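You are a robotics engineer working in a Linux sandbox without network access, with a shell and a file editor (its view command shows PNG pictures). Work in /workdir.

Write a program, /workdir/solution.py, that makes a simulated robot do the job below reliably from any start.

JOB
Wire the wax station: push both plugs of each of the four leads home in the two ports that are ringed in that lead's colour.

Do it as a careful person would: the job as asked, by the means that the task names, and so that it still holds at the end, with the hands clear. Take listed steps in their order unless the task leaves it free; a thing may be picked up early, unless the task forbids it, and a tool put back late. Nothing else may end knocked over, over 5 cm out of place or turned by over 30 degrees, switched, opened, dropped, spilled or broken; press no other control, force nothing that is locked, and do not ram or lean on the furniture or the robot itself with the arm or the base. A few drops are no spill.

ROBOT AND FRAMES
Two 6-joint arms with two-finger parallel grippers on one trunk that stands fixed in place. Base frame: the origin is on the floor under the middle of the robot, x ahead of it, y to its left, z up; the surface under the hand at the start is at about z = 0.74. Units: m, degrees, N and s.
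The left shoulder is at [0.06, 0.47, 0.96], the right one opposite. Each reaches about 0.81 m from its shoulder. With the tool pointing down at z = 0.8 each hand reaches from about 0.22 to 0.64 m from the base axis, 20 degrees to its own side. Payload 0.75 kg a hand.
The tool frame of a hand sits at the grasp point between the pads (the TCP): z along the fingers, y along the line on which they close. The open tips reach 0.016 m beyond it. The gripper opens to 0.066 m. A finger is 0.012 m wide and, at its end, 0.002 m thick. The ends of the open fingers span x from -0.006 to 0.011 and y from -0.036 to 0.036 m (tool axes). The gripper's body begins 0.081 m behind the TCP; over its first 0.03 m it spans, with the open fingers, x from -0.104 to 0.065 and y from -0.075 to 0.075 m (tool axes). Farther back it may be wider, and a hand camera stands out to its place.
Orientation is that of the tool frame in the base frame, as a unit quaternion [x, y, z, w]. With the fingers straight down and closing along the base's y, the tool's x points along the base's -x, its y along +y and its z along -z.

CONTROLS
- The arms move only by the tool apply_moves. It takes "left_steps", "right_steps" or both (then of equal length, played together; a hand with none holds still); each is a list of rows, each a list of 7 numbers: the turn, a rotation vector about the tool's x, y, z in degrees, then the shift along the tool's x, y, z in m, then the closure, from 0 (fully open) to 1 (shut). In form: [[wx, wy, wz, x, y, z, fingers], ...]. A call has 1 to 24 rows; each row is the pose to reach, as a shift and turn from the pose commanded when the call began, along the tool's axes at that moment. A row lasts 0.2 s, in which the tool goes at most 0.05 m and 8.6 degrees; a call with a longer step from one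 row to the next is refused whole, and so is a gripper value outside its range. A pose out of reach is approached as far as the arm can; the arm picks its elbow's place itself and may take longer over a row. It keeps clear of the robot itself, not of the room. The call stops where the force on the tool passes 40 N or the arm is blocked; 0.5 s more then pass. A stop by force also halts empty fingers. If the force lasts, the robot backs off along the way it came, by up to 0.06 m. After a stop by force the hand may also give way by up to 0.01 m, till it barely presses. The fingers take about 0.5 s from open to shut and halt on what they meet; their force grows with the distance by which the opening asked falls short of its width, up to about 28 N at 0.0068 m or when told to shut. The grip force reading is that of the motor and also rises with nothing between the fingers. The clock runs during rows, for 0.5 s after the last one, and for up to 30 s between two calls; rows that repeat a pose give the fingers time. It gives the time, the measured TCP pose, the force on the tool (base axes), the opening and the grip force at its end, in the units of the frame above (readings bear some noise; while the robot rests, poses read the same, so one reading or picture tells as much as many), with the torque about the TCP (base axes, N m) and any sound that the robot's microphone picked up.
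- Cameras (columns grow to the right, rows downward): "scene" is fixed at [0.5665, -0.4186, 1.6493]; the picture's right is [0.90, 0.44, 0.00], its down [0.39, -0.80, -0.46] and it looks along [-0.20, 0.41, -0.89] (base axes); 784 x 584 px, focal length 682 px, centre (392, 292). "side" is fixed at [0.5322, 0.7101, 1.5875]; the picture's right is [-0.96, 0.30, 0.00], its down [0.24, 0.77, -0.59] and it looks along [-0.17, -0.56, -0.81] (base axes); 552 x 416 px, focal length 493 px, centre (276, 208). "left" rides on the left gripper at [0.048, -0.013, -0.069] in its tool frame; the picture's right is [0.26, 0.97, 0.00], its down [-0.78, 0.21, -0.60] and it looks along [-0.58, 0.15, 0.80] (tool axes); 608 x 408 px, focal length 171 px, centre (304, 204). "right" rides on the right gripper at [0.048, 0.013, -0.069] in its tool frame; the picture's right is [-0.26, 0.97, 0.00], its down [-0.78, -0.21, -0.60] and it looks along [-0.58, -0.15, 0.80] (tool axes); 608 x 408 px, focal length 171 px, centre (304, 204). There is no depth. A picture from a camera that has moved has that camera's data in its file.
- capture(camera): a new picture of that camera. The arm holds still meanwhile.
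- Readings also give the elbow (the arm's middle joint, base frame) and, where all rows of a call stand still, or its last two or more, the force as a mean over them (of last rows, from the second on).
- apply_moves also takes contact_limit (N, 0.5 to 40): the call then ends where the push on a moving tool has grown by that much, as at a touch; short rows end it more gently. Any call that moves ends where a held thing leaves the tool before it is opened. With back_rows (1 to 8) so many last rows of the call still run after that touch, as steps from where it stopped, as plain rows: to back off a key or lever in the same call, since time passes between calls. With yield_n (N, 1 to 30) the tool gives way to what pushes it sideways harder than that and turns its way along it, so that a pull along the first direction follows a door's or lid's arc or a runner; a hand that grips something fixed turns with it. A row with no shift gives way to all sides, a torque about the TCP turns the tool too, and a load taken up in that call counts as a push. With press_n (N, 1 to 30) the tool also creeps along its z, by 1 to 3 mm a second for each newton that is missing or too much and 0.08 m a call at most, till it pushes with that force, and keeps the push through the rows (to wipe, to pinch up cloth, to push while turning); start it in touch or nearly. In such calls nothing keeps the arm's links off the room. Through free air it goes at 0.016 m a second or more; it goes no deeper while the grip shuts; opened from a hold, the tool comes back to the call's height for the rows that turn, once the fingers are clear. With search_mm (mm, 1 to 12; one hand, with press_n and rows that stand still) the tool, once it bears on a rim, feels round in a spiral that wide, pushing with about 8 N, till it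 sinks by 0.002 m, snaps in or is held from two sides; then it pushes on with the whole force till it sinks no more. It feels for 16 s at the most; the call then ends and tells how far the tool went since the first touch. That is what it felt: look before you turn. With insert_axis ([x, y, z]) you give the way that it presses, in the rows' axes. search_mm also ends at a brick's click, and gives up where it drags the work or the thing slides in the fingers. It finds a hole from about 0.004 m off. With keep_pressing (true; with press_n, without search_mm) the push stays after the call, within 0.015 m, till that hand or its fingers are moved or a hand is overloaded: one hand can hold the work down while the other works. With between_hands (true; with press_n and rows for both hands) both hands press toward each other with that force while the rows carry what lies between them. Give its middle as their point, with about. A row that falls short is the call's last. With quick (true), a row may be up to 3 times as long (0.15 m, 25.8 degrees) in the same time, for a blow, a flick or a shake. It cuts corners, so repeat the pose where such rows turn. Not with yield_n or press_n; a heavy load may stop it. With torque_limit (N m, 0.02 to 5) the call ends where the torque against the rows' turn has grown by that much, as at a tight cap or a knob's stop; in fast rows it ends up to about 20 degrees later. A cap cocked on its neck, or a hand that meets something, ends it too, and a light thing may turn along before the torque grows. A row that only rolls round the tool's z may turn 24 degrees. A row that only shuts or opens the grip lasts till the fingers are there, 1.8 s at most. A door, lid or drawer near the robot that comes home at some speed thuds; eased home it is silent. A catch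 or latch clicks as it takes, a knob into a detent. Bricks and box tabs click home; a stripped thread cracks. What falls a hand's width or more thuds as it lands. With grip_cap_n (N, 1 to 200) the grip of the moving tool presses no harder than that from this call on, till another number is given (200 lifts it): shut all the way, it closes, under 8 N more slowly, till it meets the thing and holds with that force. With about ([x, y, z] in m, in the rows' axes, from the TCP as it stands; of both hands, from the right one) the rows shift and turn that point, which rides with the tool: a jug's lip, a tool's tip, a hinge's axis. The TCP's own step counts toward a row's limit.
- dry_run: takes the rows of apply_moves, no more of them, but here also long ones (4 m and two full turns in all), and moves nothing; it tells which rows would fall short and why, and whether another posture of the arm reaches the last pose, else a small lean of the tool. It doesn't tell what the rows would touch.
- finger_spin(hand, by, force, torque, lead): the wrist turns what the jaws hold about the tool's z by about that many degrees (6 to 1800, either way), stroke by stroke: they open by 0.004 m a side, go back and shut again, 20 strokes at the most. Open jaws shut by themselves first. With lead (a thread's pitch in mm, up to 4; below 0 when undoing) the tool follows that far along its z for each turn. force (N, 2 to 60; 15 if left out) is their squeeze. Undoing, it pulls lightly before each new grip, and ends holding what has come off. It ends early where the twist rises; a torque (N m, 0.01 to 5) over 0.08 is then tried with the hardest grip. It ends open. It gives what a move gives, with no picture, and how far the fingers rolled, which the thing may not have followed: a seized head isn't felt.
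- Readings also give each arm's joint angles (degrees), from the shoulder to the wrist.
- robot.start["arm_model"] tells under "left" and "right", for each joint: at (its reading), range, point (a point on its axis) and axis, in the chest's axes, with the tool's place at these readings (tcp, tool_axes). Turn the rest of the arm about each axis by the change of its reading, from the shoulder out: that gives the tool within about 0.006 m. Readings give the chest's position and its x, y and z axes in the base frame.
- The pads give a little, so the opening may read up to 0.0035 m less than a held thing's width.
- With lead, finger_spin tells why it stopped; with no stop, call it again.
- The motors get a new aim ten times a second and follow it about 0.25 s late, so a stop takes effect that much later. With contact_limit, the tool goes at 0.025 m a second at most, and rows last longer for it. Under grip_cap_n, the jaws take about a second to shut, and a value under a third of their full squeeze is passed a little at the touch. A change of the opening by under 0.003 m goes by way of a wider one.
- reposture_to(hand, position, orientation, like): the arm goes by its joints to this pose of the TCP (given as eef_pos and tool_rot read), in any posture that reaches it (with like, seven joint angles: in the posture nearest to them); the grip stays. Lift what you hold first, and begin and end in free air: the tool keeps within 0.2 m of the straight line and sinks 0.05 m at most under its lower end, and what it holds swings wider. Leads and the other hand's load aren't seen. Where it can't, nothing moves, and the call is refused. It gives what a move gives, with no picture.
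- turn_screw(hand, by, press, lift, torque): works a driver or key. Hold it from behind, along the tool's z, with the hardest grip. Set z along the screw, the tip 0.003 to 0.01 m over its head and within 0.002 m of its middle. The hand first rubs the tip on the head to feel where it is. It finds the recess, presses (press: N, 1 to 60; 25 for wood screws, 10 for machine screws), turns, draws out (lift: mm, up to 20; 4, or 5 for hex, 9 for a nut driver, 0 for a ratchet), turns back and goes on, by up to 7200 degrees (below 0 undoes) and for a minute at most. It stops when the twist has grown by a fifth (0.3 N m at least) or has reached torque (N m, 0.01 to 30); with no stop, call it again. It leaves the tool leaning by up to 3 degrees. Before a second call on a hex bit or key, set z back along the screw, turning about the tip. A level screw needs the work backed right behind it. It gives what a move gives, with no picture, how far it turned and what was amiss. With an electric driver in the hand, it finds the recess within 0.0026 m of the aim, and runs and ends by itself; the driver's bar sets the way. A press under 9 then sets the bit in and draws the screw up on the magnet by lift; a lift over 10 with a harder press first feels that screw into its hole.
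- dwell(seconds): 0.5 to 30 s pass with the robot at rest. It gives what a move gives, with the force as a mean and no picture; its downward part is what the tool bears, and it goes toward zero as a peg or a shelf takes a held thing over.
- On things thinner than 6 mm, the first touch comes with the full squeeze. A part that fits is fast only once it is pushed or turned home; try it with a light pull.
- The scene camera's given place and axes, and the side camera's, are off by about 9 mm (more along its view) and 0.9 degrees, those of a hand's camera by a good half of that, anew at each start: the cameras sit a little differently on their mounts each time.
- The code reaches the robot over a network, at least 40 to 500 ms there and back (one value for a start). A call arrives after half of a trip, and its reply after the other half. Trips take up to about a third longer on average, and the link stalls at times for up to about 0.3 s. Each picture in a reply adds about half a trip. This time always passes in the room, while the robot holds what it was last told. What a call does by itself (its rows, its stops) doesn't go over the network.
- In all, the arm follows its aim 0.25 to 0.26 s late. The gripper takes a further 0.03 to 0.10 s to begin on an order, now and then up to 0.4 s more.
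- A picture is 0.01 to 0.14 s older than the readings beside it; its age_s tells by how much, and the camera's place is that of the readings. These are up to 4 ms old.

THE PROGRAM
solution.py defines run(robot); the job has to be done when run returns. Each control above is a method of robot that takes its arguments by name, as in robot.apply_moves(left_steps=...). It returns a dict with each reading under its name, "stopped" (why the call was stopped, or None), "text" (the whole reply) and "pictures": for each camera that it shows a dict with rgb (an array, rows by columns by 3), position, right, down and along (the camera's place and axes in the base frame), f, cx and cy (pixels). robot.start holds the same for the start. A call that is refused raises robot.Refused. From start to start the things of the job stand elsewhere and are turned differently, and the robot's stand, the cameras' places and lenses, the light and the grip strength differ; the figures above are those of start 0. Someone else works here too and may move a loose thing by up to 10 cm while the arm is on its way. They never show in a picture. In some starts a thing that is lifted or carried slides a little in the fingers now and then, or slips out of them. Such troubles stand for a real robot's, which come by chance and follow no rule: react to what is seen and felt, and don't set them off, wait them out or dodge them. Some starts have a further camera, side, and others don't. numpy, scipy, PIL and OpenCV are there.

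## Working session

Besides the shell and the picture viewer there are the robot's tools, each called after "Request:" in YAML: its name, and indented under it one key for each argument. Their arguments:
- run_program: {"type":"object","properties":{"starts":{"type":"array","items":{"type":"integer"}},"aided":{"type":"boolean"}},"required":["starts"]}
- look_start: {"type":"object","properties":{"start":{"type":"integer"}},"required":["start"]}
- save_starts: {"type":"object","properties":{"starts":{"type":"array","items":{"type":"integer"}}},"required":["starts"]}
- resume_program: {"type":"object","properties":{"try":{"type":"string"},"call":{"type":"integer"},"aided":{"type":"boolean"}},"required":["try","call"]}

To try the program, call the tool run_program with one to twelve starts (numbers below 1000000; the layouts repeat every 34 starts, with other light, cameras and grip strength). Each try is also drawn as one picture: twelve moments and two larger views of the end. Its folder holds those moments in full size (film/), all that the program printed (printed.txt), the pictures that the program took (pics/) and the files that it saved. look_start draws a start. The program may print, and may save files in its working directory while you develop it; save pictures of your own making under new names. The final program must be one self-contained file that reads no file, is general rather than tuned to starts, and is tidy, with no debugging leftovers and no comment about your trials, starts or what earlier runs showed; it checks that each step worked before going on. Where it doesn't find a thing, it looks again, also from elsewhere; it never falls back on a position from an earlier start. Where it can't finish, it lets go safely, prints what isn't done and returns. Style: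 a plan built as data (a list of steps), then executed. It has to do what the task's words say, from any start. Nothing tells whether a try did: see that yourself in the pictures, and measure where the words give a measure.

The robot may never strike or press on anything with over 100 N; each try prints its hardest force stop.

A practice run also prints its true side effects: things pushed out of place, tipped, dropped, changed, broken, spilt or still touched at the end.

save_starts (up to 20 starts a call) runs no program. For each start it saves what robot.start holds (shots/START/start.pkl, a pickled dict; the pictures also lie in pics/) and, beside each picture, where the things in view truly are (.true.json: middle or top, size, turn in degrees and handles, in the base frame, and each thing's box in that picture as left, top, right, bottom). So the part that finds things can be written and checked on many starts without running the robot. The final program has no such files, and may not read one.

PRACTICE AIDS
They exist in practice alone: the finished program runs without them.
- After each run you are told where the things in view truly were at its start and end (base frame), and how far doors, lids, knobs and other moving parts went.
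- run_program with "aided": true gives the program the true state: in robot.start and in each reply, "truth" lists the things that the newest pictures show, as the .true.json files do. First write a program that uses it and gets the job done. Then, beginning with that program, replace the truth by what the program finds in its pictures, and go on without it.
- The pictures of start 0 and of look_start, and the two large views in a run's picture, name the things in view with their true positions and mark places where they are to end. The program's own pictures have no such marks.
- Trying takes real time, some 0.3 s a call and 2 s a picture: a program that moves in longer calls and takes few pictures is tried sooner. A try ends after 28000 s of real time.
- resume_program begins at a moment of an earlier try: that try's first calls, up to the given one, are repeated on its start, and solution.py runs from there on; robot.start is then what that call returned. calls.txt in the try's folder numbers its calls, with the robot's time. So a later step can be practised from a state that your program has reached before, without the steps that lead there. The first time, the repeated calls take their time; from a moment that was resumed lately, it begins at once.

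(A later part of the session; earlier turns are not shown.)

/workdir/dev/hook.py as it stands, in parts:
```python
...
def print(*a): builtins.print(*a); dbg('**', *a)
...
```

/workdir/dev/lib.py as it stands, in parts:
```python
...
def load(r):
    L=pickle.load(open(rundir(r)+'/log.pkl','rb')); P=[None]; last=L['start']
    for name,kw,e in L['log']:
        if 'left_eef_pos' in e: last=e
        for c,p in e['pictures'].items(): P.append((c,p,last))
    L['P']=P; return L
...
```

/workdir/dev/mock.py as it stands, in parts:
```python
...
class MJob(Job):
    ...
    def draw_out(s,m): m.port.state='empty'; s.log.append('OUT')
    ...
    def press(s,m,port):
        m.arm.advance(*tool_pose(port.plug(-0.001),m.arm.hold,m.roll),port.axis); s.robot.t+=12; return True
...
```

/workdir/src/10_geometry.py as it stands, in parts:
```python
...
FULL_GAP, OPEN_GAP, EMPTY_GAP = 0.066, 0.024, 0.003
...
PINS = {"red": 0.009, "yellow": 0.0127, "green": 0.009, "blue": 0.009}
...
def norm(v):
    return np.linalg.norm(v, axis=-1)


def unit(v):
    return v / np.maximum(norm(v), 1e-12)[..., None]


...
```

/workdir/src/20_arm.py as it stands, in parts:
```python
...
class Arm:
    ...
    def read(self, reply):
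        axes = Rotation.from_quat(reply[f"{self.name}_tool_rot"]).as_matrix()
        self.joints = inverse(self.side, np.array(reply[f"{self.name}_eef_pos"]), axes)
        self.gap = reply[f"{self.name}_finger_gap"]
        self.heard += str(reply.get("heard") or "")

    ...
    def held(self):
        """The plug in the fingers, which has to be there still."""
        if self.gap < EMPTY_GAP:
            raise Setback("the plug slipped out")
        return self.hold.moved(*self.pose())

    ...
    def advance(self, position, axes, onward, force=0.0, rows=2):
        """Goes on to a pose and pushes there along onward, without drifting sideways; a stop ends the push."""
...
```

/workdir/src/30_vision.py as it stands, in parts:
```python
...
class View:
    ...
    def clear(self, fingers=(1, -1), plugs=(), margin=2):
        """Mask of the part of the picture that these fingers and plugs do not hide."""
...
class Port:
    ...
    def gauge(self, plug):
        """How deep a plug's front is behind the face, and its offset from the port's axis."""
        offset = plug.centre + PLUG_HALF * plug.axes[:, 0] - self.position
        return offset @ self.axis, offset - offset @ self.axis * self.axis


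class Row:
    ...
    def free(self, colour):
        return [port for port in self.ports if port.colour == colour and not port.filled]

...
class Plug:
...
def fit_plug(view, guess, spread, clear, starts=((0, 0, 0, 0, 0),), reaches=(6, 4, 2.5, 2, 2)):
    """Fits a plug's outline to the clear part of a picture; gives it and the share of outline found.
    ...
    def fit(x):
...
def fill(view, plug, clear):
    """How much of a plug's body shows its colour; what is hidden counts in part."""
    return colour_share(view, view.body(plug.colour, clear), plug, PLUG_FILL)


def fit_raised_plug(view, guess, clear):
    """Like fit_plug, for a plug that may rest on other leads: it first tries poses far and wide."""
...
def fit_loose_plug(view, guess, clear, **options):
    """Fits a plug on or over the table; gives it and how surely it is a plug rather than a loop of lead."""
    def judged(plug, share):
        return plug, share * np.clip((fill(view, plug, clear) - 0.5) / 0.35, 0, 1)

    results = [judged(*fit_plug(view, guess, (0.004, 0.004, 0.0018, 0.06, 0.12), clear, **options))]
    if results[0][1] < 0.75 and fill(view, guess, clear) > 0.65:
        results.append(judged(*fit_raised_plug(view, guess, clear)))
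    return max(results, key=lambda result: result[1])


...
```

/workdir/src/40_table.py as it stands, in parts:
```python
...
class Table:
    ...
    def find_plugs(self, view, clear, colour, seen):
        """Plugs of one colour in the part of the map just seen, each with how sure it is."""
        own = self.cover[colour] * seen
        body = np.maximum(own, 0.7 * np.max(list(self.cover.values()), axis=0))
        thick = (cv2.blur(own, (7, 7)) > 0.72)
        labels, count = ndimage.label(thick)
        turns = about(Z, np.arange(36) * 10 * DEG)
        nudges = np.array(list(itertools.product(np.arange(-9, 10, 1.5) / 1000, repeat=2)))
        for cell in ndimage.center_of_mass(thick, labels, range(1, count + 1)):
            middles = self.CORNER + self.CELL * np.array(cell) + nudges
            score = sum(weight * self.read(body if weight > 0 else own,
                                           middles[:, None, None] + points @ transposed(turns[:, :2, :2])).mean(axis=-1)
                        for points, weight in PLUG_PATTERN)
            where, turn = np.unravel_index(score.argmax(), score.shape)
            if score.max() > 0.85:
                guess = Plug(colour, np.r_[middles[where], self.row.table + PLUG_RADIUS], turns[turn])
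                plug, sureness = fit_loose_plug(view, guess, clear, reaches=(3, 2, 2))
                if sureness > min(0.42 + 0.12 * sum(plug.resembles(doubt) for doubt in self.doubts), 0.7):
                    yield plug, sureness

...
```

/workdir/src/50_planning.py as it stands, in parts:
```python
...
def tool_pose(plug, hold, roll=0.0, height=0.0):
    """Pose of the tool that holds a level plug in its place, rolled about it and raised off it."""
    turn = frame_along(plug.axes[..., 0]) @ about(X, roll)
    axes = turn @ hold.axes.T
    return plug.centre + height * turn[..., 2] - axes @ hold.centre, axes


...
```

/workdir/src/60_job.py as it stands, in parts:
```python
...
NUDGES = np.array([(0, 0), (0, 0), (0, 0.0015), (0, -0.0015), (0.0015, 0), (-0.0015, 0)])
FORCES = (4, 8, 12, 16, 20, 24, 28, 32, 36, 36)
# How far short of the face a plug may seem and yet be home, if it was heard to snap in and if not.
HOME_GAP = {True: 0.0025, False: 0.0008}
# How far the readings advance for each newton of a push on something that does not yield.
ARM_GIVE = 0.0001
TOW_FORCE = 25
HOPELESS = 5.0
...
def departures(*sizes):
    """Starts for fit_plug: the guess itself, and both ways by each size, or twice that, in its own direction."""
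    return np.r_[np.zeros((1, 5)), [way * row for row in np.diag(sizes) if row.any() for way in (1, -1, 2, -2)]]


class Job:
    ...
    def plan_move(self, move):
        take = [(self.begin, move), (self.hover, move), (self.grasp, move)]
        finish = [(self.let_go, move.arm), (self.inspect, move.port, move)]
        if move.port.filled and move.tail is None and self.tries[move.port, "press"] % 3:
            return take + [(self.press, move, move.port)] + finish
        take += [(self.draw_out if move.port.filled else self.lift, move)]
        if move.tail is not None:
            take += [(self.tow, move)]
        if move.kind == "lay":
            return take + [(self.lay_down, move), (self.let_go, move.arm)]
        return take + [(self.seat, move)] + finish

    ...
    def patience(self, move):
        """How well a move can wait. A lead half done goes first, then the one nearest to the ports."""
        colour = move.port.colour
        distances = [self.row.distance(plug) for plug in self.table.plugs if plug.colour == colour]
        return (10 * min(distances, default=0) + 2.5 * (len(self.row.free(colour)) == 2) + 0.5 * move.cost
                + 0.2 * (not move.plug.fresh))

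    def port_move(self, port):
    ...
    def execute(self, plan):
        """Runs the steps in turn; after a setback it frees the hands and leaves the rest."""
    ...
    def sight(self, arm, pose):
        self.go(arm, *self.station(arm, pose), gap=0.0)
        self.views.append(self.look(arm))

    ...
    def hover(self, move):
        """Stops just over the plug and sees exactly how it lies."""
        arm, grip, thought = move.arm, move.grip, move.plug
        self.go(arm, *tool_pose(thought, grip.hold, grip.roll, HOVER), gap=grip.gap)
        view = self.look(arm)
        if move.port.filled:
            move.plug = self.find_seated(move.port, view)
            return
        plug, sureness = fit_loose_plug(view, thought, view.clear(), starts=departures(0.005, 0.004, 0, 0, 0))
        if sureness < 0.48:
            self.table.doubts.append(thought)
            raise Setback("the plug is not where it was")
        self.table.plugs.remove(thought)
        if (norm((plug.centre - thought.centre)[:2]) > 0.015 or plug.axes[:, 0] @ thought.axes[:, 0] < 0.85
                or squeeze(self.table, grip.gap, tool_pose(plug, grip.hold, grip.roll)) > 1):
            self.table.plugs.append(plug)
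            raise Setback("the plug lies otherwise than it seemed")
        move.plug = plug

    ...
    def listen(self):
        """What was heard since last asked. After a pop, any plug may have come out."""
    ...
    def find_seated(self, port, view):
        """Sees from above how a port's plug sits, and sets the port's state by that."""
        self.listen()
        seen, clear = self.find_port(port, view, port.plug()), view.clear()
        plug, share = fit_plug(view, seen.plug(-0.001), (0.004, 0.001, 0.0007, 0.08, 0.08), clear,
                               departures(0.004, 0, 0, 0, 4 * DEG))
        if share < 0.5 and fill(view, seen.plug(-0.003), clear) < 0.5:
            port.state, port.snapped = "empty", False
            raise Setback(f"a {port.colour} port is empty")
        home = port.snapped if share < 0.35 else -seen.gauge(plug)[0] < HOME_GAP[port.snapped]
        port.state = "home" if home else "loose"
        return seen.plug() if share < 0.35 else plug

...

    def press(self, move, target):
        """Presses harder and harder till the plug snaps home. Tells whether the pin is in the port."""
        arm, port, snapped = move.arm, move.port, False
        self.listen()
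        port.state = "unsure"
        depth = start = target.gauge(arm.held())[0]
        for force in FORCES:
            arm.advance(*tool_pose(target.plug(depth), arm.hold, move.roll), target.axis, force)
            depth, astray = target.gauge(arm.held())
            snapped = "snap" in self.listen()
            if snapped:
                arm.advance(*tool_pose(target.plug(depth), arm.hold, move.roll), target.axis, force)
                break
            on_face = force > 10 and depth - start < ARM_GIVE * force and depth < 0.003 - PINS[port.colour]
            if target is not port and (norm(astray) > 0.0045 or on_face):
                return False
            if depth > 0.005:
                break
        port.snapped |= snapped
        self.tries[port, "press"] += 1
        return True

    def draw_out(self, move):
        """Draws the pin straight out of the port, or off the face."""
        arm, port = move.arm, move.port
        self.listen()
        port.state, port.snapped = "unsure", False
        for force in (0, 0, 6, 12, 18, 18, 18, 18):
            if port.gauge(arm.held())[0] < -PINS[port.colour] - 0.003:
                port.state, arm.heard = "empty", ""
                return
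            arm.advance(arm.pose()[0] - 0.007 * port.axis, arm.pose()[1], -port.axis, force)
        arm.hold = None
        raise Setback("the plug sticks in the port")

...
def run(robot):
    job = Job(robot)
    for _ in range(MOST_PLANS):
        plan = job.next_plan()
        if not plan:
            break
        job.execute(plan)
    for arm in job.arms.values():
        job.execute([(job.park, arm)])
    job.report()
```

```bash
cd /workdir && awk '/MOVE/{m=$0} /feed/{print}' runs/015_start4/dbg.txt | sed -n '/^\[12[0-9]/,/^\[13[7]/p' | cut -c1-120; echo; grep -n "slipped" runs/015_start5/dbg.txt; grep -B22 -A3 "slipped" runs/015_start5/dbg.txt | cut -c1-150; echo; grep -B14 -A1 "5\.8\] F" runs/015_start3/dbg.txt | cut -c1-120;  grep -B12 -A8 "2.5  4.7\] F" runs/015_start5/dbg.txt | cut -c1-120
```

```text
[120 t=250 p=34]   feed 0.0 [-19.3   0.2  -0.4] F [-4.4, 3.7, 1.5]
[121 t=251 p=34]   feed 0.0 [-15.   -0.6   0.5] F [-2.3, 2.6, 1.7]
[122 t=252 p=34]   feed 0.0 [-13.6   0.2  -0.3] F [-4.5, 4.6, 1.4]
[123 t=253 p=34]   feed 4.0 [-11.5   0.1   0.5] F [-5.0, 2.0, -0.4]
[124 t=254 p=34]   feed 8.0 [-9.5  0.3  1.5] F [-9.3, 3.6, 0.4]
[125 t=256 p=34]   feed 12.0 [-6.7  0.4  2.2] F [-11.6, 2.3, 0.1]
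[126 t=257 p=34]   feed 16.0 [-6.3  0.5  2.1] F [-17.5, 4.9, 1.2]
[127 t=258 p=34]   feed 20.0 [-4.9  0.7  2.1] F [-19.0, 1.3, 0.3]
[128 t=259 p=34]   feed 24.0 [-4.7  0.5  2. ] F [-24.3, 5.5, 0.2]
[129 t=260 p=34]   feed 28.0 [-4.2  0.6  1.8] F [-27.0, 4.8, -1.0]
[130 t=262 p=34]   feed 32.0 [-2.5  0.9  2.1] F [-29.3, 3.4, -2.4]
[131 t=263 p=34]   feed 36.0 [-0.3  0.   2.9] F [-0.1, 0.3, -1.9]
[132 t=265 p=34]   feed 36.0 [5.2 0.3 4.8] F [0.8, -0.6, -2.9]
[133 t=266 p=34]   feed -0.0 [4.8 0.2 4.7] F [14.8, -11.2, -7.2]
[134 t=267 p=34]   feed -0.0 [4.8 0.5 4.9] F [12.2, -9.4, -7.1]
[135 t=268 p=34]   feed -6.0 [-11.   -7.1   2.2] F [3.4, -4.2, -2.2]
[136 t=270 p=34]   feed -12.0 [-37.7 -17.1  -6.9] F [3.7, -4.0, -3.5]
[158 t=320 p=38]   feed 0.0 [-17.7  -0.7   0.1] F [-4.7, -4.2, 1.8]
[159 t=321 p=38]   feed 0.0 [-14.6   0.7   0.8] F [-5.0, -3.1, 1.2]
[160 t=322 p=38]   feed 0.0 [-11.7  -0.6   1.3] F [-3.8, -3.7, 1.7]
[161 t=323 p=38]   feed 0.0 [-9.   0.1  0.6] F [-4.1, -3.9, 1.0]
[162 t=324 p=38]   feed 4.0 [-7.2 -0.3  0.6] F [-4.2, -1.5, -0.3]
[163 t=326 p=38]   feed 8.0 [-6.  -0.1  0.6] F [-8.7, -3.3, -1.7]
[164 t=327 p=38]   feed 12.0 [-4.7  0.4  0.5] F [-11.3, -2.1, -3.4]
[165 t=328 p=38]   feed 16.0 [-2.7  0.3  0.4] F [-15.3, -1.3, -1.1]
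[166 t=329 p=38]   feed 20.0 [1.1 0.5 0.5] F [-16.5, -1.2, -5.3]
[167 t=330 p=38]   feed 20.0 [1.3 0.7 0.4] F [-22.8, -4.3, -2.0]
[206 t=426 p=48]   feed 0.0 [-22.9   1.9  -0.3] F [-4.8, 3.5, 1.7]
[207 t=427 p=48]   feed 0.0 [-19.    1.1   0.8] F [-3.2, 2.8, 2.1]
[208 t=428 p=48]   feed 0.0 [-16.1   0.3  -0.1] F [-4.6, 3.8, 1.9]
[209 t=429 p=48]   feed 0.0 [-12.6  -0.1   0.6] F [-4.4, 4.1, 1.4]
[210 t=430 p=48]   feed 4.0 [-10.8  -0.3   0.8] F [-3.7, 2.1, -0.6]
[211 t=432 p=48]   feed 8.0 [-9.7 -0.2  0.6] F [-6.6, 0.8, -1.2]
[212 t=433 p=48]   feed 12.0 [-7.9  0.2  0.9] F [-8.6, 0.5, -3.4]
[213 t=434 p=48]   feed 16.0 [-5.3  0.1  0.8] F [-13.6, 2.9, -4.2]
[214 t=435 p=48]   feed 20.0 [-1.   0.3  0.6] F [-14.4, 0.9, -6.6]
[215 t=436 p=48]   feed 20.0 [0.1 0.3 0.4] F [-21.2, 4.3, -1.7]
[234 t=480 p=52]   feed 0.0 [-22.2   1.8  -0.6] F [-4.9, 9.4, 3.0]
[235 t=482 p=52]   feed 0.0 [-17.6   1.4  -0.4] F [-3.3, 9.0, 4.5]
[236 t=483 p=52]   feed 0.0 [-16.9   0.8  -0.6] F [-4.9, 10.6, 2.7]
[237 t=484 p=52]   feed 0.0 [-14.6   0.2  -1.3] F [-8.2, 11.7, 4.0]
[238 t=485 p=52]   feed 4.0 [-13.8  -0.7  -1. ] F [-4.4, 6.5, 0.6]
[239 t=486 p=52]   feed 8.0 [-11.6  -0.5   0.2] F [-6.3, 8.8, 2.6]
[240 t=488 p=52]   feed 12.0 [-8.3 -1.1  1.6] F [-8.6, 8.6, -1.1]
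[241 t=489 p=52]   feed 16.0 [-6.1 -0.9  2.2] F [-15.5, 9.7, 0.5]
[242 t=490 p=52]   feed 20.0 [-2.2 -0.8  2.7] F [-16.2, 7.9, -1.3]
[243 t=491 p=52]   feed 20.0 [-1.2 -0.7  2.2] F [-22.2, 7.5, 3.6]
[261 t=529 p=56]   feed 0.0 [-17.7   0.1  -0.7] F [-5.6, 7.8, 1.8]
[262 t=530 p=56]   feed 0.0 [-15.8  -0.1  -0. ] F [-4.3, 8.6, 2.0]
[263 t=532 p=56]   feed 0.0 [-11.5   0.3   0.5] F [-5.2, 8.1, 0.6]
[264 t=533 p=56]   feed 0.0 [-9.2  0.   0.2] F [-4.9, 9.1, 2.8]
[265 t=534 p=56]   feed 4.0 [-6.7  0.   0.2] F [-3.1, 0.0, 0.6]
[266 t=535 p=56]   feed 8.0 [-5.7  0.5  0. ] F [-8.5, 2.2, 0.5]
[267 t=536 p=56]   feed 12.0 [-4.8  0.8  0.1] F [-14.6, 7.1, 0.0]
[268 t=538 p=56]   feed 16.0 [-3.6  1.1 -0.1] F [-17.4, 7.0, -0.7]
[269 t=539 p=56]   feed 20.0 [0.6 1.6 0.9] F [-19.6, 3.7, -0.7]
[270 t=540 p=56]   feed 20.0 [0.8 1.6 0.9] F [-25.1, 9.3, 1.2]
[287 t=580 p=60]   feed 0.0 [-19.   -0.9   0.2] F [-3.6, 5.3, 2.3]
[288 t=582 p=60]   feed 0.0 [-15.3  -0.   -1.1] F [-5.0, 8.0, 1.1]
[289 t=583 p=60]   feed 0.0 [-12.7  -0.4  -0.9] F [-5.8, 7.5, 1.5]
[290 t=584 p=60]   feed 0.0 [-9.1 -0.  -0.2] F [-5.9, 7.9, 1.7]
[291 t=585 p=60]   feed 4.0 [-8.   0.2 -0.3] F [-8.5, 7.3, -0.5]
[292 t=586 p=60]   feed 8.0 [-5.6  0.2 -0.2] F [-8.9, 3.2, -1.1]
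[293 t=588 p=60]   feed 12.0 [-4.3  0.7 -0.2] F [-16.1, 8.8, -1.6]
[294 t=589 p=60]   feed 16.0 [-3.4  0.8 -0.5] F [-16.1, 5.4, -0.6]
[295 t=590 p=60]   feed 20.0 [0.7 1.1 0.2] F [-17.4, -0.2, -0.7]
[296 t=591 p=60]   feed 20.0 [0.9 1.  0.1] F [-25.6, 9.3, -0.1]
[328 t=654 p=66]   feed 0.0 [-18.3  -0.3   0.1] F [-4.7, -1.3, 2.1]
[329 t=655 p=66]   feed 0.0 [-15.3  -0.5  -0.5] F [-3.4, -1.5, 1.3]
[330 t=656 p=66]   feed 0.0 [-11.9   0.    0.1] F [-3.8, -2.3, 1.8]
[331 t=657 p=66]   feed 0.0 [-9.1  0.2  0.4] F [-3.7, -1.9, 1.3]
[332 t=658 p=66]   feed 4.0 [-7.7  0.3  0.2] F [-3.6, 0.6, -1.4]
[333 t=660 p=66]   feed 8.0 [-7.   0.1  0.5] F [-7.8, -2.5, -2.8]
[334 t=661 p=66]   feed 12.0 [-5.7  0.4  0.8] F [-9.8, 0.2, -3.7]
[335 t=662 p=66]   feed 16.0 [-4.   0.4  1.1] F [-12.7, -1.0, -4.2]
[336 t=663 p=66]   feed 20.0 [-2.9  0.4  1.3] F [-17.2, -1.4, -5.1]
[337 t=664 p=66]   feed 24.0 [-2.3  0.7  1.5] F [-20.1, -1.2, -2.1]
[338 t=666 p=66]   feed 28.0 [-0.   0.8  2.2] F [-22.1, -0.9, -4.5]
[339 t=667 p=66]   feed 32.0 [1.4 1.1 2.6] F [-26.3, 0.2, -5.6]
[340 t=668 p=66]   feed 32.0 [1.7 1.2 2.6] F [-29.8, -1.4, -4.5]
[367 t=713 p=75]   feed 4.0 [-2.6 -0.7  0.1] F [-8.8, 1.2, 3.5]
[368 t=714 p=75]   feed 8.0 [-1.4 -0.5  0.4] F [-7.5, -0.2, -0.6]
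[369 t=716 p=75]   feed 12.0 [-1.  -0.3  0.1] F [-11.6, 2.6, 0.4]
[370 t=717 p=75]   feed 16.0 [-0.2 -0.4  0.3] F [-17.6, 3.3, -0.9]
[371 t=718 p=75]   feed 20.0 [-0.1 -0.2  0.3] F [-22.2, 2.6, -1.0]
[372 t=719 p=75]   feed 24.0 [ 0.  -0.2  0.4] F [-25.2, 3.2, -1.5]
[373 t=720 p=75]   feed 28.0 [ 0.4 -0.   0.6] F [-30.6, 1.9, 0.5]
[374 t=722 p=75]   feed 32.0 [ 0.6 -0.1  0.7] F [-35.0, 2.6, 0.3]
[375 t=723 p=75]   feed 36.0 [1.7 0.2 1.1] F [-34.1, 1.7, -0.9]
[376 t=724 p=75]   feed 36.0 [ 2.3 -0.2  1.2] F [-35.1, 3.1, 0.5]

214:[217 t=384 p=40] ** Step 'seat' failed: the plug slipped out.
[195 t=349 p=39]   fit [-0.4 -0.8  0.5] pitch -0.3 yaw 0.2 share 0.99
[197 t=354 p=39]   settled [ 0.6 -0.7 -0.9] sag [ 0.1 -0.5  1.1 -0.3 -0.1  0.2] q [-47.  47.  80. -41.  35. 101.]
[198 t=355 p=39]   down [ 0.4 -0.   4. ] F [-6.3, 5.9, 5.7]
[199 t=357 p=39]   gap 11.6
[201 t=364 p=39]   went left [466. 133. 801.] off [-3.7 -0.4 -1.9]
[202 t=364 p=40]   fit [-0.2 -0.3 -0.3] pitch -0.3 yaw 0.2 share 0.75
[202 t=364 p=40]   ring [-0.  -0.4  0.1]
[204 t=369 p=40]   settled [-0.5 -1.   0.7] sag [ 0.1 -0.3  0.6  0.6 -0.2 -0.4] q [-47.  37.  93.  39.  38. -76.]
[205 t=370 p=40]   feed 0.0 [-22.7   0.1  -0.3] F [-5.1, 4.8, 1.6]
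[206 t=371 p=40]   feed 0.0 [-19.1  -0.6  -0.1] F [-5.1, 4.1, 1.4]
[207 t=372 p=40]   feed 0.0 [-16.2  -0.2  -0.3] F [-6.3, 4.3, 0.9]
[208 t=374 p=40]   feed 0.0 [-13.    0.3  -0.9] F [-5.2, 3.3, 1.4]
[209 t=375 p=40]   feed 4.0 [-10.9  -0.1  -0.2] F [-5.2, 0.9, -0.6]
[210 t=376 p=40]   feed 8.0 [-9.9 -0.2  0.2] F [-7.9, 1.4, -1.4]
[211 t=377 p=40]   feed 12.0 [-6.4 -0.4  2.6] F [-9.7, 1.0, -0.7]
[212 t=378 p=40]   feed 16.0 [-5.4 -0.8  2.9] F [-18.1, 3.2, 1.6]
[213 t=379 p=40]   feed 20.0 [-4.9 -1.   3. ] F [-22.3, 3.5, 1.5]
[214 t=380 p=40]   feed 24.0 [-3.7 -1.5  3. ] F [-21.9, 1.0, 0.1]
[215 t=382 p=40]   feed 28.0 [-2.  -1.1  3.9] F [-23.3, -0.6, -1.8]
[216 t=383 p=40]   feed 32.0 [ 0.3 -1.1  4.4] F [-28.0, 1.7, -1.4]
[217 t=384 p=40] STOP stopped in row 3 (left hand): the arm was blocked; the commanded pose 
[217 t=384 p=40]   feed 36.0 [8.6 1.4 9.6] F [3.7, -1.8, 1.8]
[217 t=384 p=40] ** Step 'seat' failed: the plug slipped out.
[220 t=388 p=40] PLAN inspect | g[355, 322, 747]88? g[339, -169, 747]-88?
[221 t=390 p=40]   went left [495. 132. 830.] off [-7.5 -2.9 -6.7]
[222 t=390 p=41]   ring [-0.  -0.5  0.4]

[162 t=389 p=37]   fit [-1.  -0.3  1.1] pitch -0.7 yaw 0.1 share 0.81
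[162 t=389 p=37]   ring [ 0.  -0.6  0.6]
[163 t=393 p=37]   settled [ 0.9 -0.8  0.4] sag [-0.1 -0.4  0.2 -0.3 -0.1 -0. ] q [ 31.  33. 101. -48.  30.  67.]
[164 t=394 p=37]   feed 0.0 [-18.5  -2.4  -0.3] F [-5.7, -2.4, 1.6]
[165 t=396 p=37]   feed 0.0 [-15.3  -0.1   1. ] F [-5.6, -2.9, 2.1]
[166 t=397 p=37]   feed 0.0 [-12.2  -0.2   0.3] F [-5.3, -2.8, 2.5]
[167 t=398 p=37]   feed 0.0 [-10.2  -1.1   0.6] F [-6.3, -2.7, 1.8]
[168 t=400 p=37]   feed 4.0 [-9.1 -1.2  0.9] F [-4.1, -0.3, -0.5]
[169 t=401 p=37]   feed 8.0 [-8.2 -1.2  1.2] F [-7.8, -0.7, -0.8]
[170 t=402 p=37]   feed 12.0 [-6.7 -1.   1.8] F [-11.1, -1.0, -1.2]
[171 t=404 p=37]   feed 16.0 [-5.5 -1.   2.4] F [-17.1, -2.4, 0.0]
[172 t=405 p=37]   feed 20.0 [-2.8 -0.7  4.5] F [-17.0, -1.2, 0.1]
[173 t=407 p=37] HEARD snap
[173 t=407 p=37]   feed 24.0 [-0.7 -0.2  6.2] F [-21.7, 0.0, 0.2]
[174 t=408 p=37]   feed 24.0 [0.2 0.2 5.8] F [-28.0, -3.5, 2.2]
[178 t=413 p=38]   ring [ 0.  -0.6  0.6]
[42 t=100 p=18]   ring [0.  0.5 0.3]
[44 t=105 p=18]   settled [-2.1  0.4 -0.5] sag [-0.2 -0.9  0.5 -0.1 -0.4 -0.3] q [-53.  50.  70.  24.  28. -78.]
[45 t=106 p=18]   feed 0.0 [-18.    0.5  -0.8] F [-5.1, 7.1, 2.8]
[46 t=107 p=18]   feed 0.0 [-15.4   0.8   0.3] F [-5.4, 6.3, 1.3]
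[47 t=108 p=18]   feed 0.0 [-11.9   1.    0.8] F [-5.7, 6.5, 1.3]
[48 t=109 p=18]   feed 0.0 [-9.1  0.3  1.2] F [-6.0, 7.9, 2.5]
[49 t=110 p=18]   feed 4.0 [-7.1  0.5  1.5] F [-1.4, -2.3, -0.6]
[50 t=112 p=18]   feed 8.0 [-6.   0.3  1.3] F [-7.7, 1.3, -0.7]
[51 t=113 p=18]   feed 12.0 [-3.5  1.   2.5] F [-7.0, -4.9, -0.9]
[52 t=114 p=18]   feed 16.0 [-3.   0.7  2.9] F [-18.7, 5.1, 0.2]
[53 t=115 p=18]   feed 20.0 [-1.9  0.9  3.6] F [-21.6, 4.9, 0.4]
[54 t=116 p=18] STOP stopped in row 3 (left hand): the arm was blocked; the commanded pose 
[54 t=116 p=18]   feed 24.0 [-0.5  2.5  4.7] F [-0.3, 1.9, -0.1]
[55 t=117 p=18]   feed -0.0 [-0.6  3.   4.6] F [12.8, -12.8, -7.7]
[56 t=118 p=18]   feed -0.0 [-0.6  3.   4.6] F [14.4, -13.2, -6.6]
[57 t=120 p=18]   feed -6.0 [-1.   3.5  4.5] F [14.8, -9.2, -5.2]
[58 t=121 p=18]   feed -12.0 [-53.7 -30.8  -1.5] F [0.5, -4.0, -1.8]
[59 t=123 p=18]   went left [465. -30. 799.] off [ 2.7  0.3 -1.6]
[60 t=123 p=19]   fit [-0.6 -0.2  0.1] pitch -0.7 yaw -1.1 share 0.63
[60 t=123 p=19]   ring [0.  0.3 0.4]
[61 t=126 p=19]   settled [ 0.3 -0.2 -0.7] sag [-0.2 -0.5  0.7  0.7 -0.5 -0.9] q [-53.  51.  68.  26.  29. -80.]
```

```bash
cd /workdir && python3 - <<'EOF'
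exec(open('/workdir/dev/lib.py').read())
for r in ['015_start3','015_start4','015_start5','015_start6','015_start7','015_start35','014_start1','014_start2']:
    L=load(r)
    print(r,[ (h,round(np.median([e[h+'_gripper_force'] for n,k,e in L['log'] if h+'_gripper_force' in e and 0.010<e[h+'_finger_gap']<0.013]),1)) for h in ('left','right')])
EOF
python3 dev/br.py 015_start6 33 1000 | grep -v "^      p.*S down" | cut -c1-230 | head -70
```

```text
015_start3 [('left', np.float64(25.0)), ('right', np.float64(24.9))]
015_start4 [('left', np.float64(23.0)), ('right', np.float64(23.0))]
015_start5 [('left', np.float64(31.0)), ('right', np.float64(31.1))]
015_start6 [('left', np.float64(33.0)), ('right', np.float64(32.9))]
015_start7 [('left', np.float64(33.0)), ('right', np.float64(33.0))]
015_start35 [('left', np.float64(33.0)), ('right', np.float64(32.9))]
014_start1 [('left', np.float64(33.0)), ('right', np.float64(33.0))]
014_start2 [('left', np.float64(33.0)), ('right', np.float64(33.0))]
[33 t61 p16] red [505.9 348.3 785.2] -0.4 5
[33 t61 p16] yellow [505.7 288.4 785.] -0.3 5
[33 t61 p16] yellow [505.2 132.5 784.5] -0.2 8
[33 t61 p16] red [505.1 76.4 784.2] -0.2 8
[33 t61 p16] green [505. 20.2 783.9] -0.1 6
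[33 t61 p16] blue [504.8 -35.7 783.7] -0.2 8
[33 t61 p16] blue [504.1 -171.7 783.2] -0.2 8
[33 t61 p16] green [503.6 -301.6 782.9] -0.2 5
[33 t61 p16] [-0.1 -0.1 0.2 -0.8 1. 1.4] [2.2 0.9 -2.1] [0.1 -0.3 0.]
[33 t61 p16] [-0. 0.1 0.4 -0.7 1. -2.1] [-4.8 -2.6 4.8] [-0.4 -0.1 -0.]
[33 t61 p16] PLAN  g[313, -298, 745]-101 y[467, -168, 745]-91 b[348, -259, 759]-95 r[415, -13, 745]-80 r[341, 473, 745]99 g[433, 166, 745]76 b[370, 227, 745]88 y[470, 306, 763]92
[33 t61 p16] MOVE cost 0.51 g[433, 166, 745]76 port y 0.020 hold [1.2 0. 12.8] tilt 30 roll 0 gap 0.024 seat -10 tail None crowd 0.01
      left hand: seat it.
      p18 fit [-0.7 0. 0.5] p0.3 y-0.0 s0.60 ring[0.1 0.1] S 0:-18.7(1.3,0.4) 0:-15.9(0.2,1.0) 0:-11.5(0.5,-1.8) 0:-9.8(-0.6,-0.3) 4:-8.0(-0.2,-0.4) 8:-7.7 12:-6.7 16:-3.8 SNAP 20:-1.4 20:-1.3 ring[-0.1 0.4]
      p19 fit [-0.2 0.2 0.1] p0.9 y-0.3 s0.82 (review)
[61 t142 p20] PLAN  g[305, -312, 744]-97 b[352, -256, 744]-97 y[467, -168, 745]-91? r[415, -13, 745]-80? r[341, 473, 745]99? b[370, 227, 745]88? y[470, 306, 763]92?
[61 t142 p20] MOVE cost 0.30 g[305, -312, 744]-97 port y -0.302 hold [1.7 0. 13.8] tilt 30 roll -8 gap 0.024 seat -10 tail None crowd 0.00
      right hand: seat it.
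      p22 fit [-0.3 0.3 0.6] p4.4 y0.2 s0.70 ring[-0.2 0.4] S 0:-19.1(-0.3,1.2) 0:-16.1(-0.8,-0.1) 0:-11.7(0.0,0.1) 0:-9.4(-0.2,-0.5) 4:-6.8(-0.4,1.0) 8:-6.2 12:-4.3 16:-3.1 20:-0.7 SNAP 24:1.3 24:1.4 ring[-0.2 0.6]
      p23 fit [1.4 0.1 0.1] p-1.8 y-0.5 s0.82 (review)
[87 t191 p24] PLAN  b[351, -258, 744]-96 y[467, -168, 745]-91? r[415, -13, 745]-80? r[341, 473, 745]99? b[370, 227, 745]88? y[470, 306, 763]92?
[87 t191 p24] MOVE cost 0.06 b[351, -258, 744]-96 port y -0.172 hold [1.2 0. 12.8] tilt 30 roll 0 gap 0.024 seat 0 tail None crowd 0.00
      right hand: seat it.
      p26 fit [-0.4 -0. 0.5] p1.5 y-0.5 s0.63 ring[-0.2 0.2] S 0:-17.4(0.1,-0.6) 0:-14.9(-0.5,-1.2) 0:-12.5(-0.4,0.3) 0:-8.2(-1.0,-0.2) 4:-7.3(-0.7,0.1) 8:-5.3 12:-2.8 16:-2.4 SNAP 20:0.5 20:1.7 ring[-0.3 0.6]
      p27 fit [1.2 -0.2 0.1] p-1.5 y0.6 s0.89 (review)
[117 t250 p28] PLAN  b[368, 236, 745]88 y[467, -168, 745]-91? r[415, -13, 745]-80? r[341, 473, 745]99? y[470, 306, 763]92?
[117 t250 p28] MOVE cost 2.28 b[368, 236, 745]88 port y -0.036 hold [1.2 0. 14.7] tilt 5 roll 0 gap 0.019 seat None tail None crowd 0.00
      left hand: lay it.
[132 t288 p30] PLAN  b[408, 199, 745]82 y[467, -168, 745]-91? r[415, -13, 745]-80? r[341, 473, 745]99? y[470, 306, 763]92?
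[132 t288 p30] MOVE cost 0.39 b[408, 199, 745]82 port y -0.036 hold [1.2 0. 12.8] tilt 30 roll 0 gap 0.024 seat -25 tail None crowd 0.00
      left hand: seat it.
      p32 fit [-1.3 0. 0.9] p4.9 y0.2 s0.76 ring[0 0.2] S 0:-18.0(0.7,0.4) 0:-15.3(1.3,-0.6) 0:-11.6(-0.7,0.4) 0:-9.8(-0.1,0.6) 4:-8.9(0.1,0.6) 8:-8.1 12:-7.1 16:-5.6 SNAP 20:-2.4 20:-1.1 ring[0 -0.1]
      p33 fit [0.4 0.3 0.2] p0.3 y-0.4 s0.85 (review) (review)
[161 t347 p35] PLAN  r[341, 464, 745]98 r[404, -25, 745]-76 y[467, -168, 745]-91? y[470, 306, 763]92?
[161 t347 p35] MOVE cost 0.07 r[341, 464, 745]98 port y 0.348 hold [1.2 0. 12.8] tilt 30 roll 0 gap 0.024 seat 15 tail None crowd 0.00
      left hand: seat it.
      p37 fit [-0.7 -0. 0.7] p0.7 y-1.0 s0.67 ring[-0.2 -0.] S 0:-19.0(0.6,-0.6) 0:-15.7(0.1,-0.6) 0:-12.0(-0.8,0.3) 0:-9.4(-0.8,0.1) 4:-8.7(-0.9,0.4) 8:-8.0 12:-6.4 16:-5.3 20:-2.5 SNAP 24:-0.1 24:0.1 ring[-0.5 0.1]
      p38 fit [0.6 -0. 0.2] p-0.4 y0.8 s0.74 (review)
[191 t404 p39] PLAN  y[467, -168, 745]-91? y[470, 306, 763]92? r[410, -30, 745]-66
[191 t404 p39] MOVE cost 2.43 r[410, -30, 745]-66 port y 0.076 hold [1.2 0. 12.8] tilt 30 roll 0 gap 0.024 seat 0 tail None crowd 0.16
      left hand: seat it.
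      p41 fit [1.9 -0.1 0.8] p-2.6 y-0.1 s0.76 ring[-0.2 0.] S 0:-18.1(1.1,-1.1) 0:-15.2(0.6,-0.2) 0:-10.8(1.1,0.0) 0:-10.6(-0.6,0.7) 4:-10.0(-0.3,0.7) 8:-8.5 12:-7.4 16:-6.9 SNAP 20:-1.9 20:-1.6 ring[-0.2 0.4]
      p42 fit [0.8 0.1 0.2] p-1.4 y-0.3 s0.75 (review)
[219 t459 p43] PLAN  y[466, -170, 745]-92 y[470, 306, 763]92?
[219 t459 p43] MOVE cost 3.75 y[466, -170, 745]-92 port y 0.133 hold [-15.6 0. 22.] tilt 25 roll 12 gap 0.019 seat None tail y[470, 306, 763]92? crowd 0.00
      right hand: lay it.
[237 t511 p46] PLAN  y[454, 144, 745]112
[254 t546 p54] PLAN  y[231, -143, 745]-121 y[452, 130, 759]108
[254 t546 p54] MOVE cost 0.90 y[231, -143, 745]-121 port y 0.133 hold [1.2 0. 12.8] tilt 30 roll 0 gap 0.024 seat 0 tail None crowd 0.00
      left hand: seat it.
      p56 fit [0.3 0.1 0.4] p-3.8 y1.1 s0.73 ring[-0.2 -0.3] S 0:-22.2(0.9,-0.4) 0:-18.1(0.2,0.1) 0:-15.5(0.2,0.6) 0:-14.3(0.1,-1.1) 4:-13.8(0.4,-1.5) 8:-13.1 12:-11.9 16:-9.3 20:-7.4 24:-5.9 SNAP 28:-1.8 28:-1.5 ring[-0.1 0.3]
      p57 fit [0.6 0.2 0.3] p-0.2 y-0.7 s0.85
[283 t598 p57] PLAN  y[452, 130, 759]108?
[283 t598 p57] MOVE cost 5.00 y[492, 133, 785]-0 port y 0.133 hold [1.2 0. 12.8] tilt 30 roll 0 gap 0.024 seat 0 tail y[452, 130, 759]108? crowd 0.00
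      left hand: seat it. ring[0 0.2]
      p59 fit [-1.9 0.1 -0.7] p-2.4 y0.7 s0.52 ring[0 -0.1] S 0:-23.0(-0.6,-0.0) 0:-19.6(-1.0,0.4) 0:-15.6(-0.7,-0.1) 0:-13.5(0.1,-1.4) S 0:-21.6(1.6,0.2) 0:-18.8(-0.9,0.6) 0:-15.1(-0.3,0.5) 0:-13.0(0.2,-1.1) 4:-12.7(0.2,-1.0) 8:-
      p60 fit [0.7 0.4 0.2] p-0.4 y-1.1 s0.62 (review)
[320 t678 p61] PLAN  y[366, 344, 745]67
[320 t678 p61] MOVE cost 0.04 y[366, 344, 745]67 port y 0.288 hold [1.2 0. 12.8] tilt 30 roll 0 gap 0.024 seat 10 tail None crowd 0.00
      left hand: seat it.
      p63 fit [-1. 0. 0.5] p3.6 y-0.2 s0.70 ring[-0.1 -0.2] S 0:-22.6(-0.3,-0.9) 0:-18.9(-0.1,-0.1) 0:-15.5(0.3,-0.1) 0:-13.3(-0.1,-0.7) 4:-11.6(-0.7,0.1) 8:-10.6 12:-7.6 16:-6.7 20:-4.9 SNAP 24:-1.9 24:-0.7 ring[-0.1 0.4]
      p64 fit [0.8 0.3 0.2] p-0.6 y-0.5 s0.81
[346 t722 p64] PLAN 
      ring[-0.4 0.2]
      p65 fit [0.6 -0. 0.2] p-0.7 y0.7 s0.79 ring[-0.3 0.]
      p66 fit [0.5 0.2 0.2] p0.1 y-0.3 s0.72 ring[0 -0.]
      p67 fit [0.6 0.2 0.2] p-1.2 y-0.3 s0.82 ring[0.2 0.5]
      p68 fit [0.5 0.7 0.1] p-0.6 y-2.3 s0.75 ring[0.1 0.3]
      p69 fit [0.3 1.2 0.1] p-0.2 y-3.8 s0.87 ring[-0.2 0.2]
      p70 fit [0.4 -0.8 0.2] p-1.0 y2.5 s0.84 ring[-0.2 0.6]
```

```bash
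cd /workdir && python3 dev/br.py 015_start35 33 70 | cut -c1-230; cat dev/lg.py; python3 dev/lg.py 015_start4 2 3 185,130,425,330 43 44 45 46 50 51
```

```text
[33 t62 p16] red [515.6 347.3 784.3] -0.5 6
[33 t62 p16] yellow [515.4 287.3 784.1] -0.5 6
[33 t62 p16] yellow [514.8 131.3 783.6] -0.4 8
[33 t62 p16] red [514.5 75.4 783.2] -0.5 9
[33 t62 p16] green [514.2 19.5 782.9] -0.3 7
[33 t62 p16] blue [513.8 -36.2 782.6] -0.4 7
[33 t62 p16] blue [512.8 -172. 782.2] -0.5 7
[33 t62 p16] green [511.6 -302.2 782.1] -0.3 5
[33 t62 p16] [0.2 0.4 -0.4 -1.2 -1.3 -3.7] [-1.9 -2.3 -2.1] [0.1 0.2 -0.1]
[33 t62 p16] [-1.1 0.3 0.3 1.9 -0.5 -0.9] [-4.2 0.1 5.2] [0.1 -0.7 -0.]
[41 t100 p20] PLAN  r[276, 338, 744]96 g[248, 128, 744]100 b[503, 140, 744]82 r[326, -137, 757]-84 y[453, -59, 743]-87 y[431, 409, 766]92 g[331, -354, 744]-80 b[464, -336, 744]-97
[41 t100 p20] MOVE cost 0.03 y[431, 409, 766]92 port y 0.287 hold [1.2 0. 12.8] tilt 30 roll 0 gap 0.024 seat 10 tail None crowd 0.00
      left hand: seat it.
      p21 fit [-0.1 -2.7 -0.2] p-0.7 y-1.0 s0.39 S down [2.2 -0.8 0.5] gap 0.2
[47 t120 p21] ** Step 'grasp' failed: the fingers did not close on the plug alone.
      (review)
[52 t133 p22] PLAN  y[453, -59, 743]-87 r[276, 338, 744]96? g[248, 128, 744]100? b[503, 140, 744]82? r[326, -137, 757]-84? g[331, -354, 744]-80? b[464, -336, 744]-97? y[436, 411, 766]97?
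[52 t133 p22] MOVE cost 0.93 y[453, -59, 743]-87 port y 0.131 hold [2.2 0. 14.6] tilt 30 roll 15 gap 0.024 seat 0 tail None crowd 0.00
      left hand: seat it.
      p23 fit [0.2 -0.3 -0.1] p-0.7 y0.8 s0.98 S down [1.1 -0.9 4.2] gap 11.1
      p24 fit [-0.9 -0.1 -0.3] p0.9 y0.3 s0.86 ring[0.4 -0.4] S 0:-22.5(-0.5,0.1) 0:-19.0(0.9,-0.6) 0:-15.2(1.4,0.4) 0:-12.8(0.8,-1.1) 4:-11.4(0.8,-0.4) 8:-9.0 12:-6.1 16:-4.3
"""lg.py run scale ncol crop(x0,y0,x1,y1|-) picture numbers..."""
exec(open('/workdir/dev/lib.py').read())
L=load(sys.argv[1]); sc=float(sys.argv[2]); nc=int(sys.argv[3]); crop=sys.argv[4]; ims=[]
idx=[k for a in sys.argv[5:] for k in (range(int(a.split('-')[0]),int(a.split('-')[1])+1) if '-' in a else [int(a)])]
for i in idx:
    n=L['P'][i][0]; im=pic(L,i)['rgb'][:,:,::-1]
    im=im[::-1,::-1] if n in('left','right') else cv2.resize(im,(608,408))
    if crop!='-': x0,y0,x1,y1=map(int,crop.split(',')); im=im[y0:y1,x0:x1]
    im=cv2.resize(im,None,fx=sc,fy=sc,interpolation=cv2.INTER_CUBIC if sc>1 else cv2.INTER_AREA)
    cv2.putText(im,str(i),(5,20),0,0.7,(0,255,255),2); ims.append(im)
sheet(ims,nc)
```

View /workdir/dev/a.png

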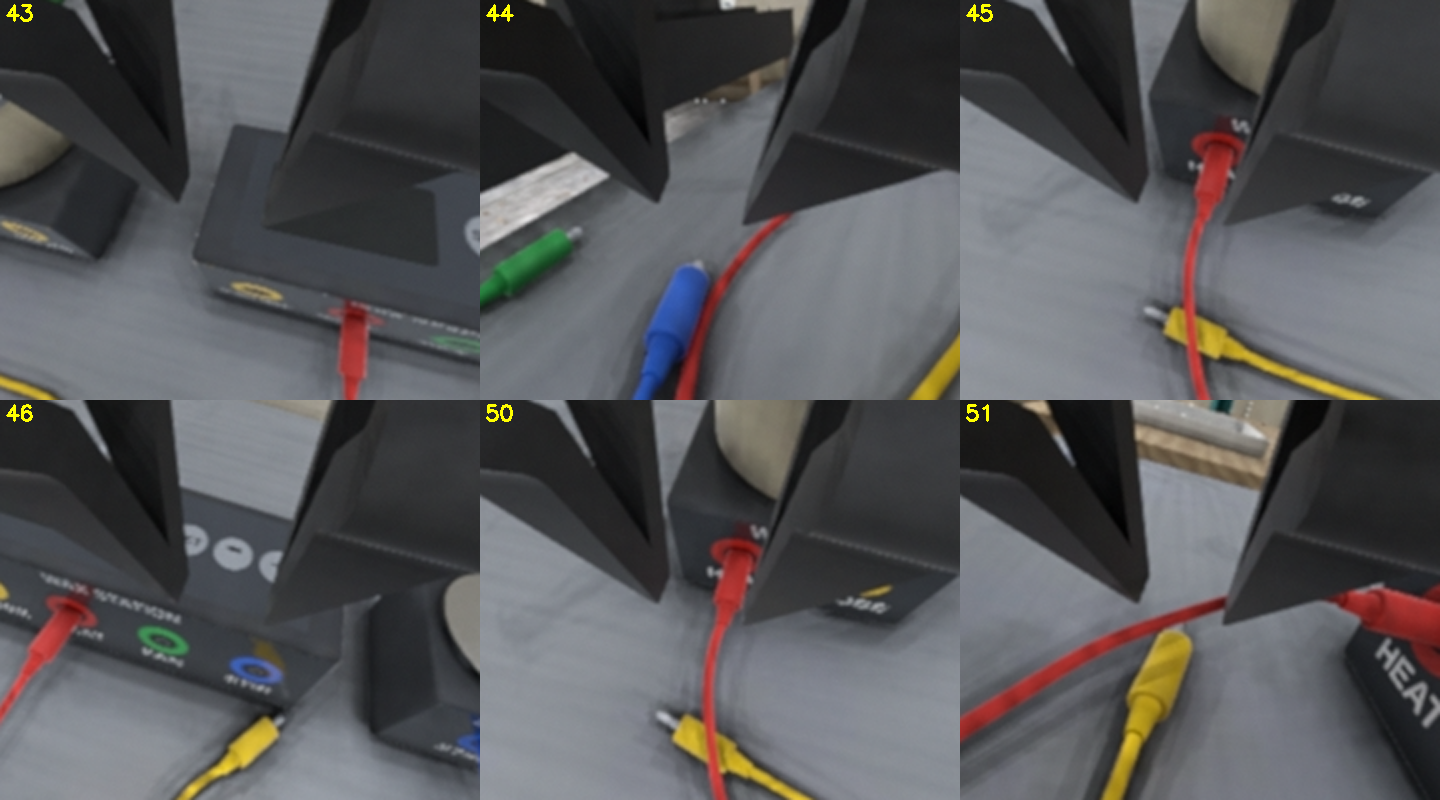

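```bash
cd /workdir && python3 - <<'EOF'
def sub(f, a, b, n=1):
    s=open(f).read(); assert s.count(a)>=1,(f,a); assert n!=1 or s.count(a)==1,(f,a,s.count(a)); open(f,'w').write(s.replace(a,b))
V='src/30_vision.py'; T='src/40_table.py'; J='src/60_job.py'
sub(V,'''    """Fits a plug on or over the table; gives it and how surely it is a plug rather than a loop of lead."""
    def judged(plug, share):
        return plug, share * np.clip((fill(view, plug, clear) - 0.5) / 0.35, 0, 1)

    results = [judged(*fit_plug(view, guess, (0.004, 0.004, 0.0018, 0.06, 0.12), clear, **options))]
    if results[0][1] < 0.75 and fill(view, guess, clear) > 0.65:
        results.append(judged(*fit_raised_plug(view, guess, clear)))
    return max(results, key=lambda result: result[1])
''','''    """Fits a plug at the guessed height and, if that fits poorly, raised.

    Gives a list of the fits, each with how surely it shows a plug rather than a loop of lead.
    """
    def judged(plug, share):
        return plug, share * np.clip((fill(view, plug, clear) - 0.5) / 0.35, 0, 1)

    fits = [judged(*fit_plug(view, guess, (0.004, 0.004, 0.0018, 0.06, 0.12), clear, **options))]
    if fits[0][1] < 0.8 and max(fill(view, plug, clear) for plug in (guess, fits[0][0])) > 0.6:
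        plug, share = fit_raised_plug(view, guess, clear)
        fits.append(judged(plug, share - 0.08))
    return fits
''')
sub(T,'''                plug, sureness = fit_loose_plug(view, guess, clear, reaches=(3, 2, 2))
''','''                fits = fit_loose_plug(view, guess, clear, reaches=(3, 2, 2))
                plug, sureness = fits[0][0], max(sureness for _, sureness in fits)
''')
sub(J,'''        plug, sureness = fit_loose_plug(view, thought, view.clear(), starts=departures(0.005, 0.004, 0, 0, 0))
        if sureness < 0.48:
''','''        fits = fit_loose_plug(view, thought, view.clear(), starts=departures(0.005, 0.004, 0, 0, 0))
        plug, sureness = max(fits, key=lambda fit: fit[1])
        if sureness < 0.46:
''')
sub(J,'''FORCES = (4, 8, 12, 16, 20, 24, 28, 32, 36, 36)
# How far short of the face a plug may seem and yet be home, if it was heard to snap in and if not.
HOME_GAP = {True: 0.0025, False: 0.0008}
# How far the readings advance for each newton of a push on something that does not yield.
ARM_GIVE = 0.0001
''','''FORCES = (4, 8, 12, 16, 20, 24, 28, 32, 36)
# How far the readings advance, and rise, for each newton of a push on something that does not yield.
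ARM_GIVE, ARM_RISE = 0.0001, 0.00004
''')
sub(J,'''        home = port.snapped if share < 0.35 else -seen.gauge(plug)[0] < HOME_GAP[port.snapped]
''','''        allowed = min(0.0007 + 0.0004 * self.tries[port, "press"], 0.0025 if port.snapped else 0.0012)
        home = port.snapped if share < 0.35 else -seen.gauge(plug)[0] < allowed
''')
sub(J,'''        """Sees from above how a port's plug sits, and sets the port's state by that."""''','''        """Sees from above how a port's plug sits, and sets the port's state by that.

        Each press that leaves it no deeper makes a small gap likelier to be an error of sight.
        """''')
sub(J,'''move.tail is None and self.tries[move.port, "press"] % 3:''','''move.tail is None and (move.port.snapped or self.tries[move.port, "press"] % 3):''')
s=open(J).read()
a=s.index('    def press(self'); b=s.index('    def draw_out(self')
s=s[:a]+'''    def press(self, move, target):
        """Presses harder and harder till the plug snaps home, steering it back if it cocks.

        Tells whether the pin is in the port.
        """
        arm, port, aim = move.arm, move.port, replace(target)
        self.listen()
        port.state = "unsure"
        depth = start = target.gauge(arm.held())[0]
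        for force in FORCES:
            arm.advance(*tool_pose(aim.plug(depth), arm.hold, move.roll), aim.axis, force)
            depth, astray = target.gauge(arm.held())
            if "snap" in self.listen():
                arm.advance(*tool_pose(aim.plug(depth), arm.hold, move.roll), aim.axis, force)
                port.snapped = True
                break
            outside = target is not port and depth < 0.003 - PINS[port.colour]
            if outside and (norm(astray) > 0.0045 or force > 10 and depth - start < ARM_GIVE * force):
                return False
            if depth > 0.003 or norm(astray) > 0.006:
                break
            astray = astray - ARM_RISE * force * Z
            aim.position = target.position - unit(astray) * np.clip(1.5 * (norm(astray) - 0.0008), 0, 0.003)
        self.tries[port, "press"] += 1
        return True

'''+s[b:]
open(J,'w').write(s)
sub(J,'''        """How well a move can wait. A lead half done goes first, then the one nearest to the ports."""''','''        """How well a move can wait. A lead half done or to be towed goes first, then the one nearest to the ports."""''')
sub(J,'''        return (10 * min(distances, default=0) + 2.5 * (len(self.row.free(colour)) == 2) + 0.5 * move.cost
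                + 0.2 * (not move.plug.fresh))
''','''        return (10 * min(distances, default=0) + 0.5 * move.cost + 0.2 * (not move.plug.fresh)
                + 2.5 * (len(self.row.free(colour)) == 2 and move.tail is None))
''')
sub(J,'''        job.execute([(job.park, arm)])
''','''        job.execute([(job.park, arm), (arm.grip, FULL_GAP)])
''')
EOF
dev/mk.sh; python3 dev/mock.py 6 | cut -c1-300; pkill -f "free -m"; (nohup bash -c 'while true; do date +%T; free -m | sed -n 2p; sleep 120; done' > /tmp/mon.txt 2>&1 &)
```

```text
6 home 8 left 0 fx 0.52 t 495 calls 169 cpu 25.0 clear 0.0085 arms 0.16 yL-15/-35 tow[0.26 0.41 0.82][-0.05  0.13] yR15/0 gR/20 gL/15 rL/-25 rL*/ [ 0.28 -0.1 ]-90 rR/-10 bR/30 bL/0
```

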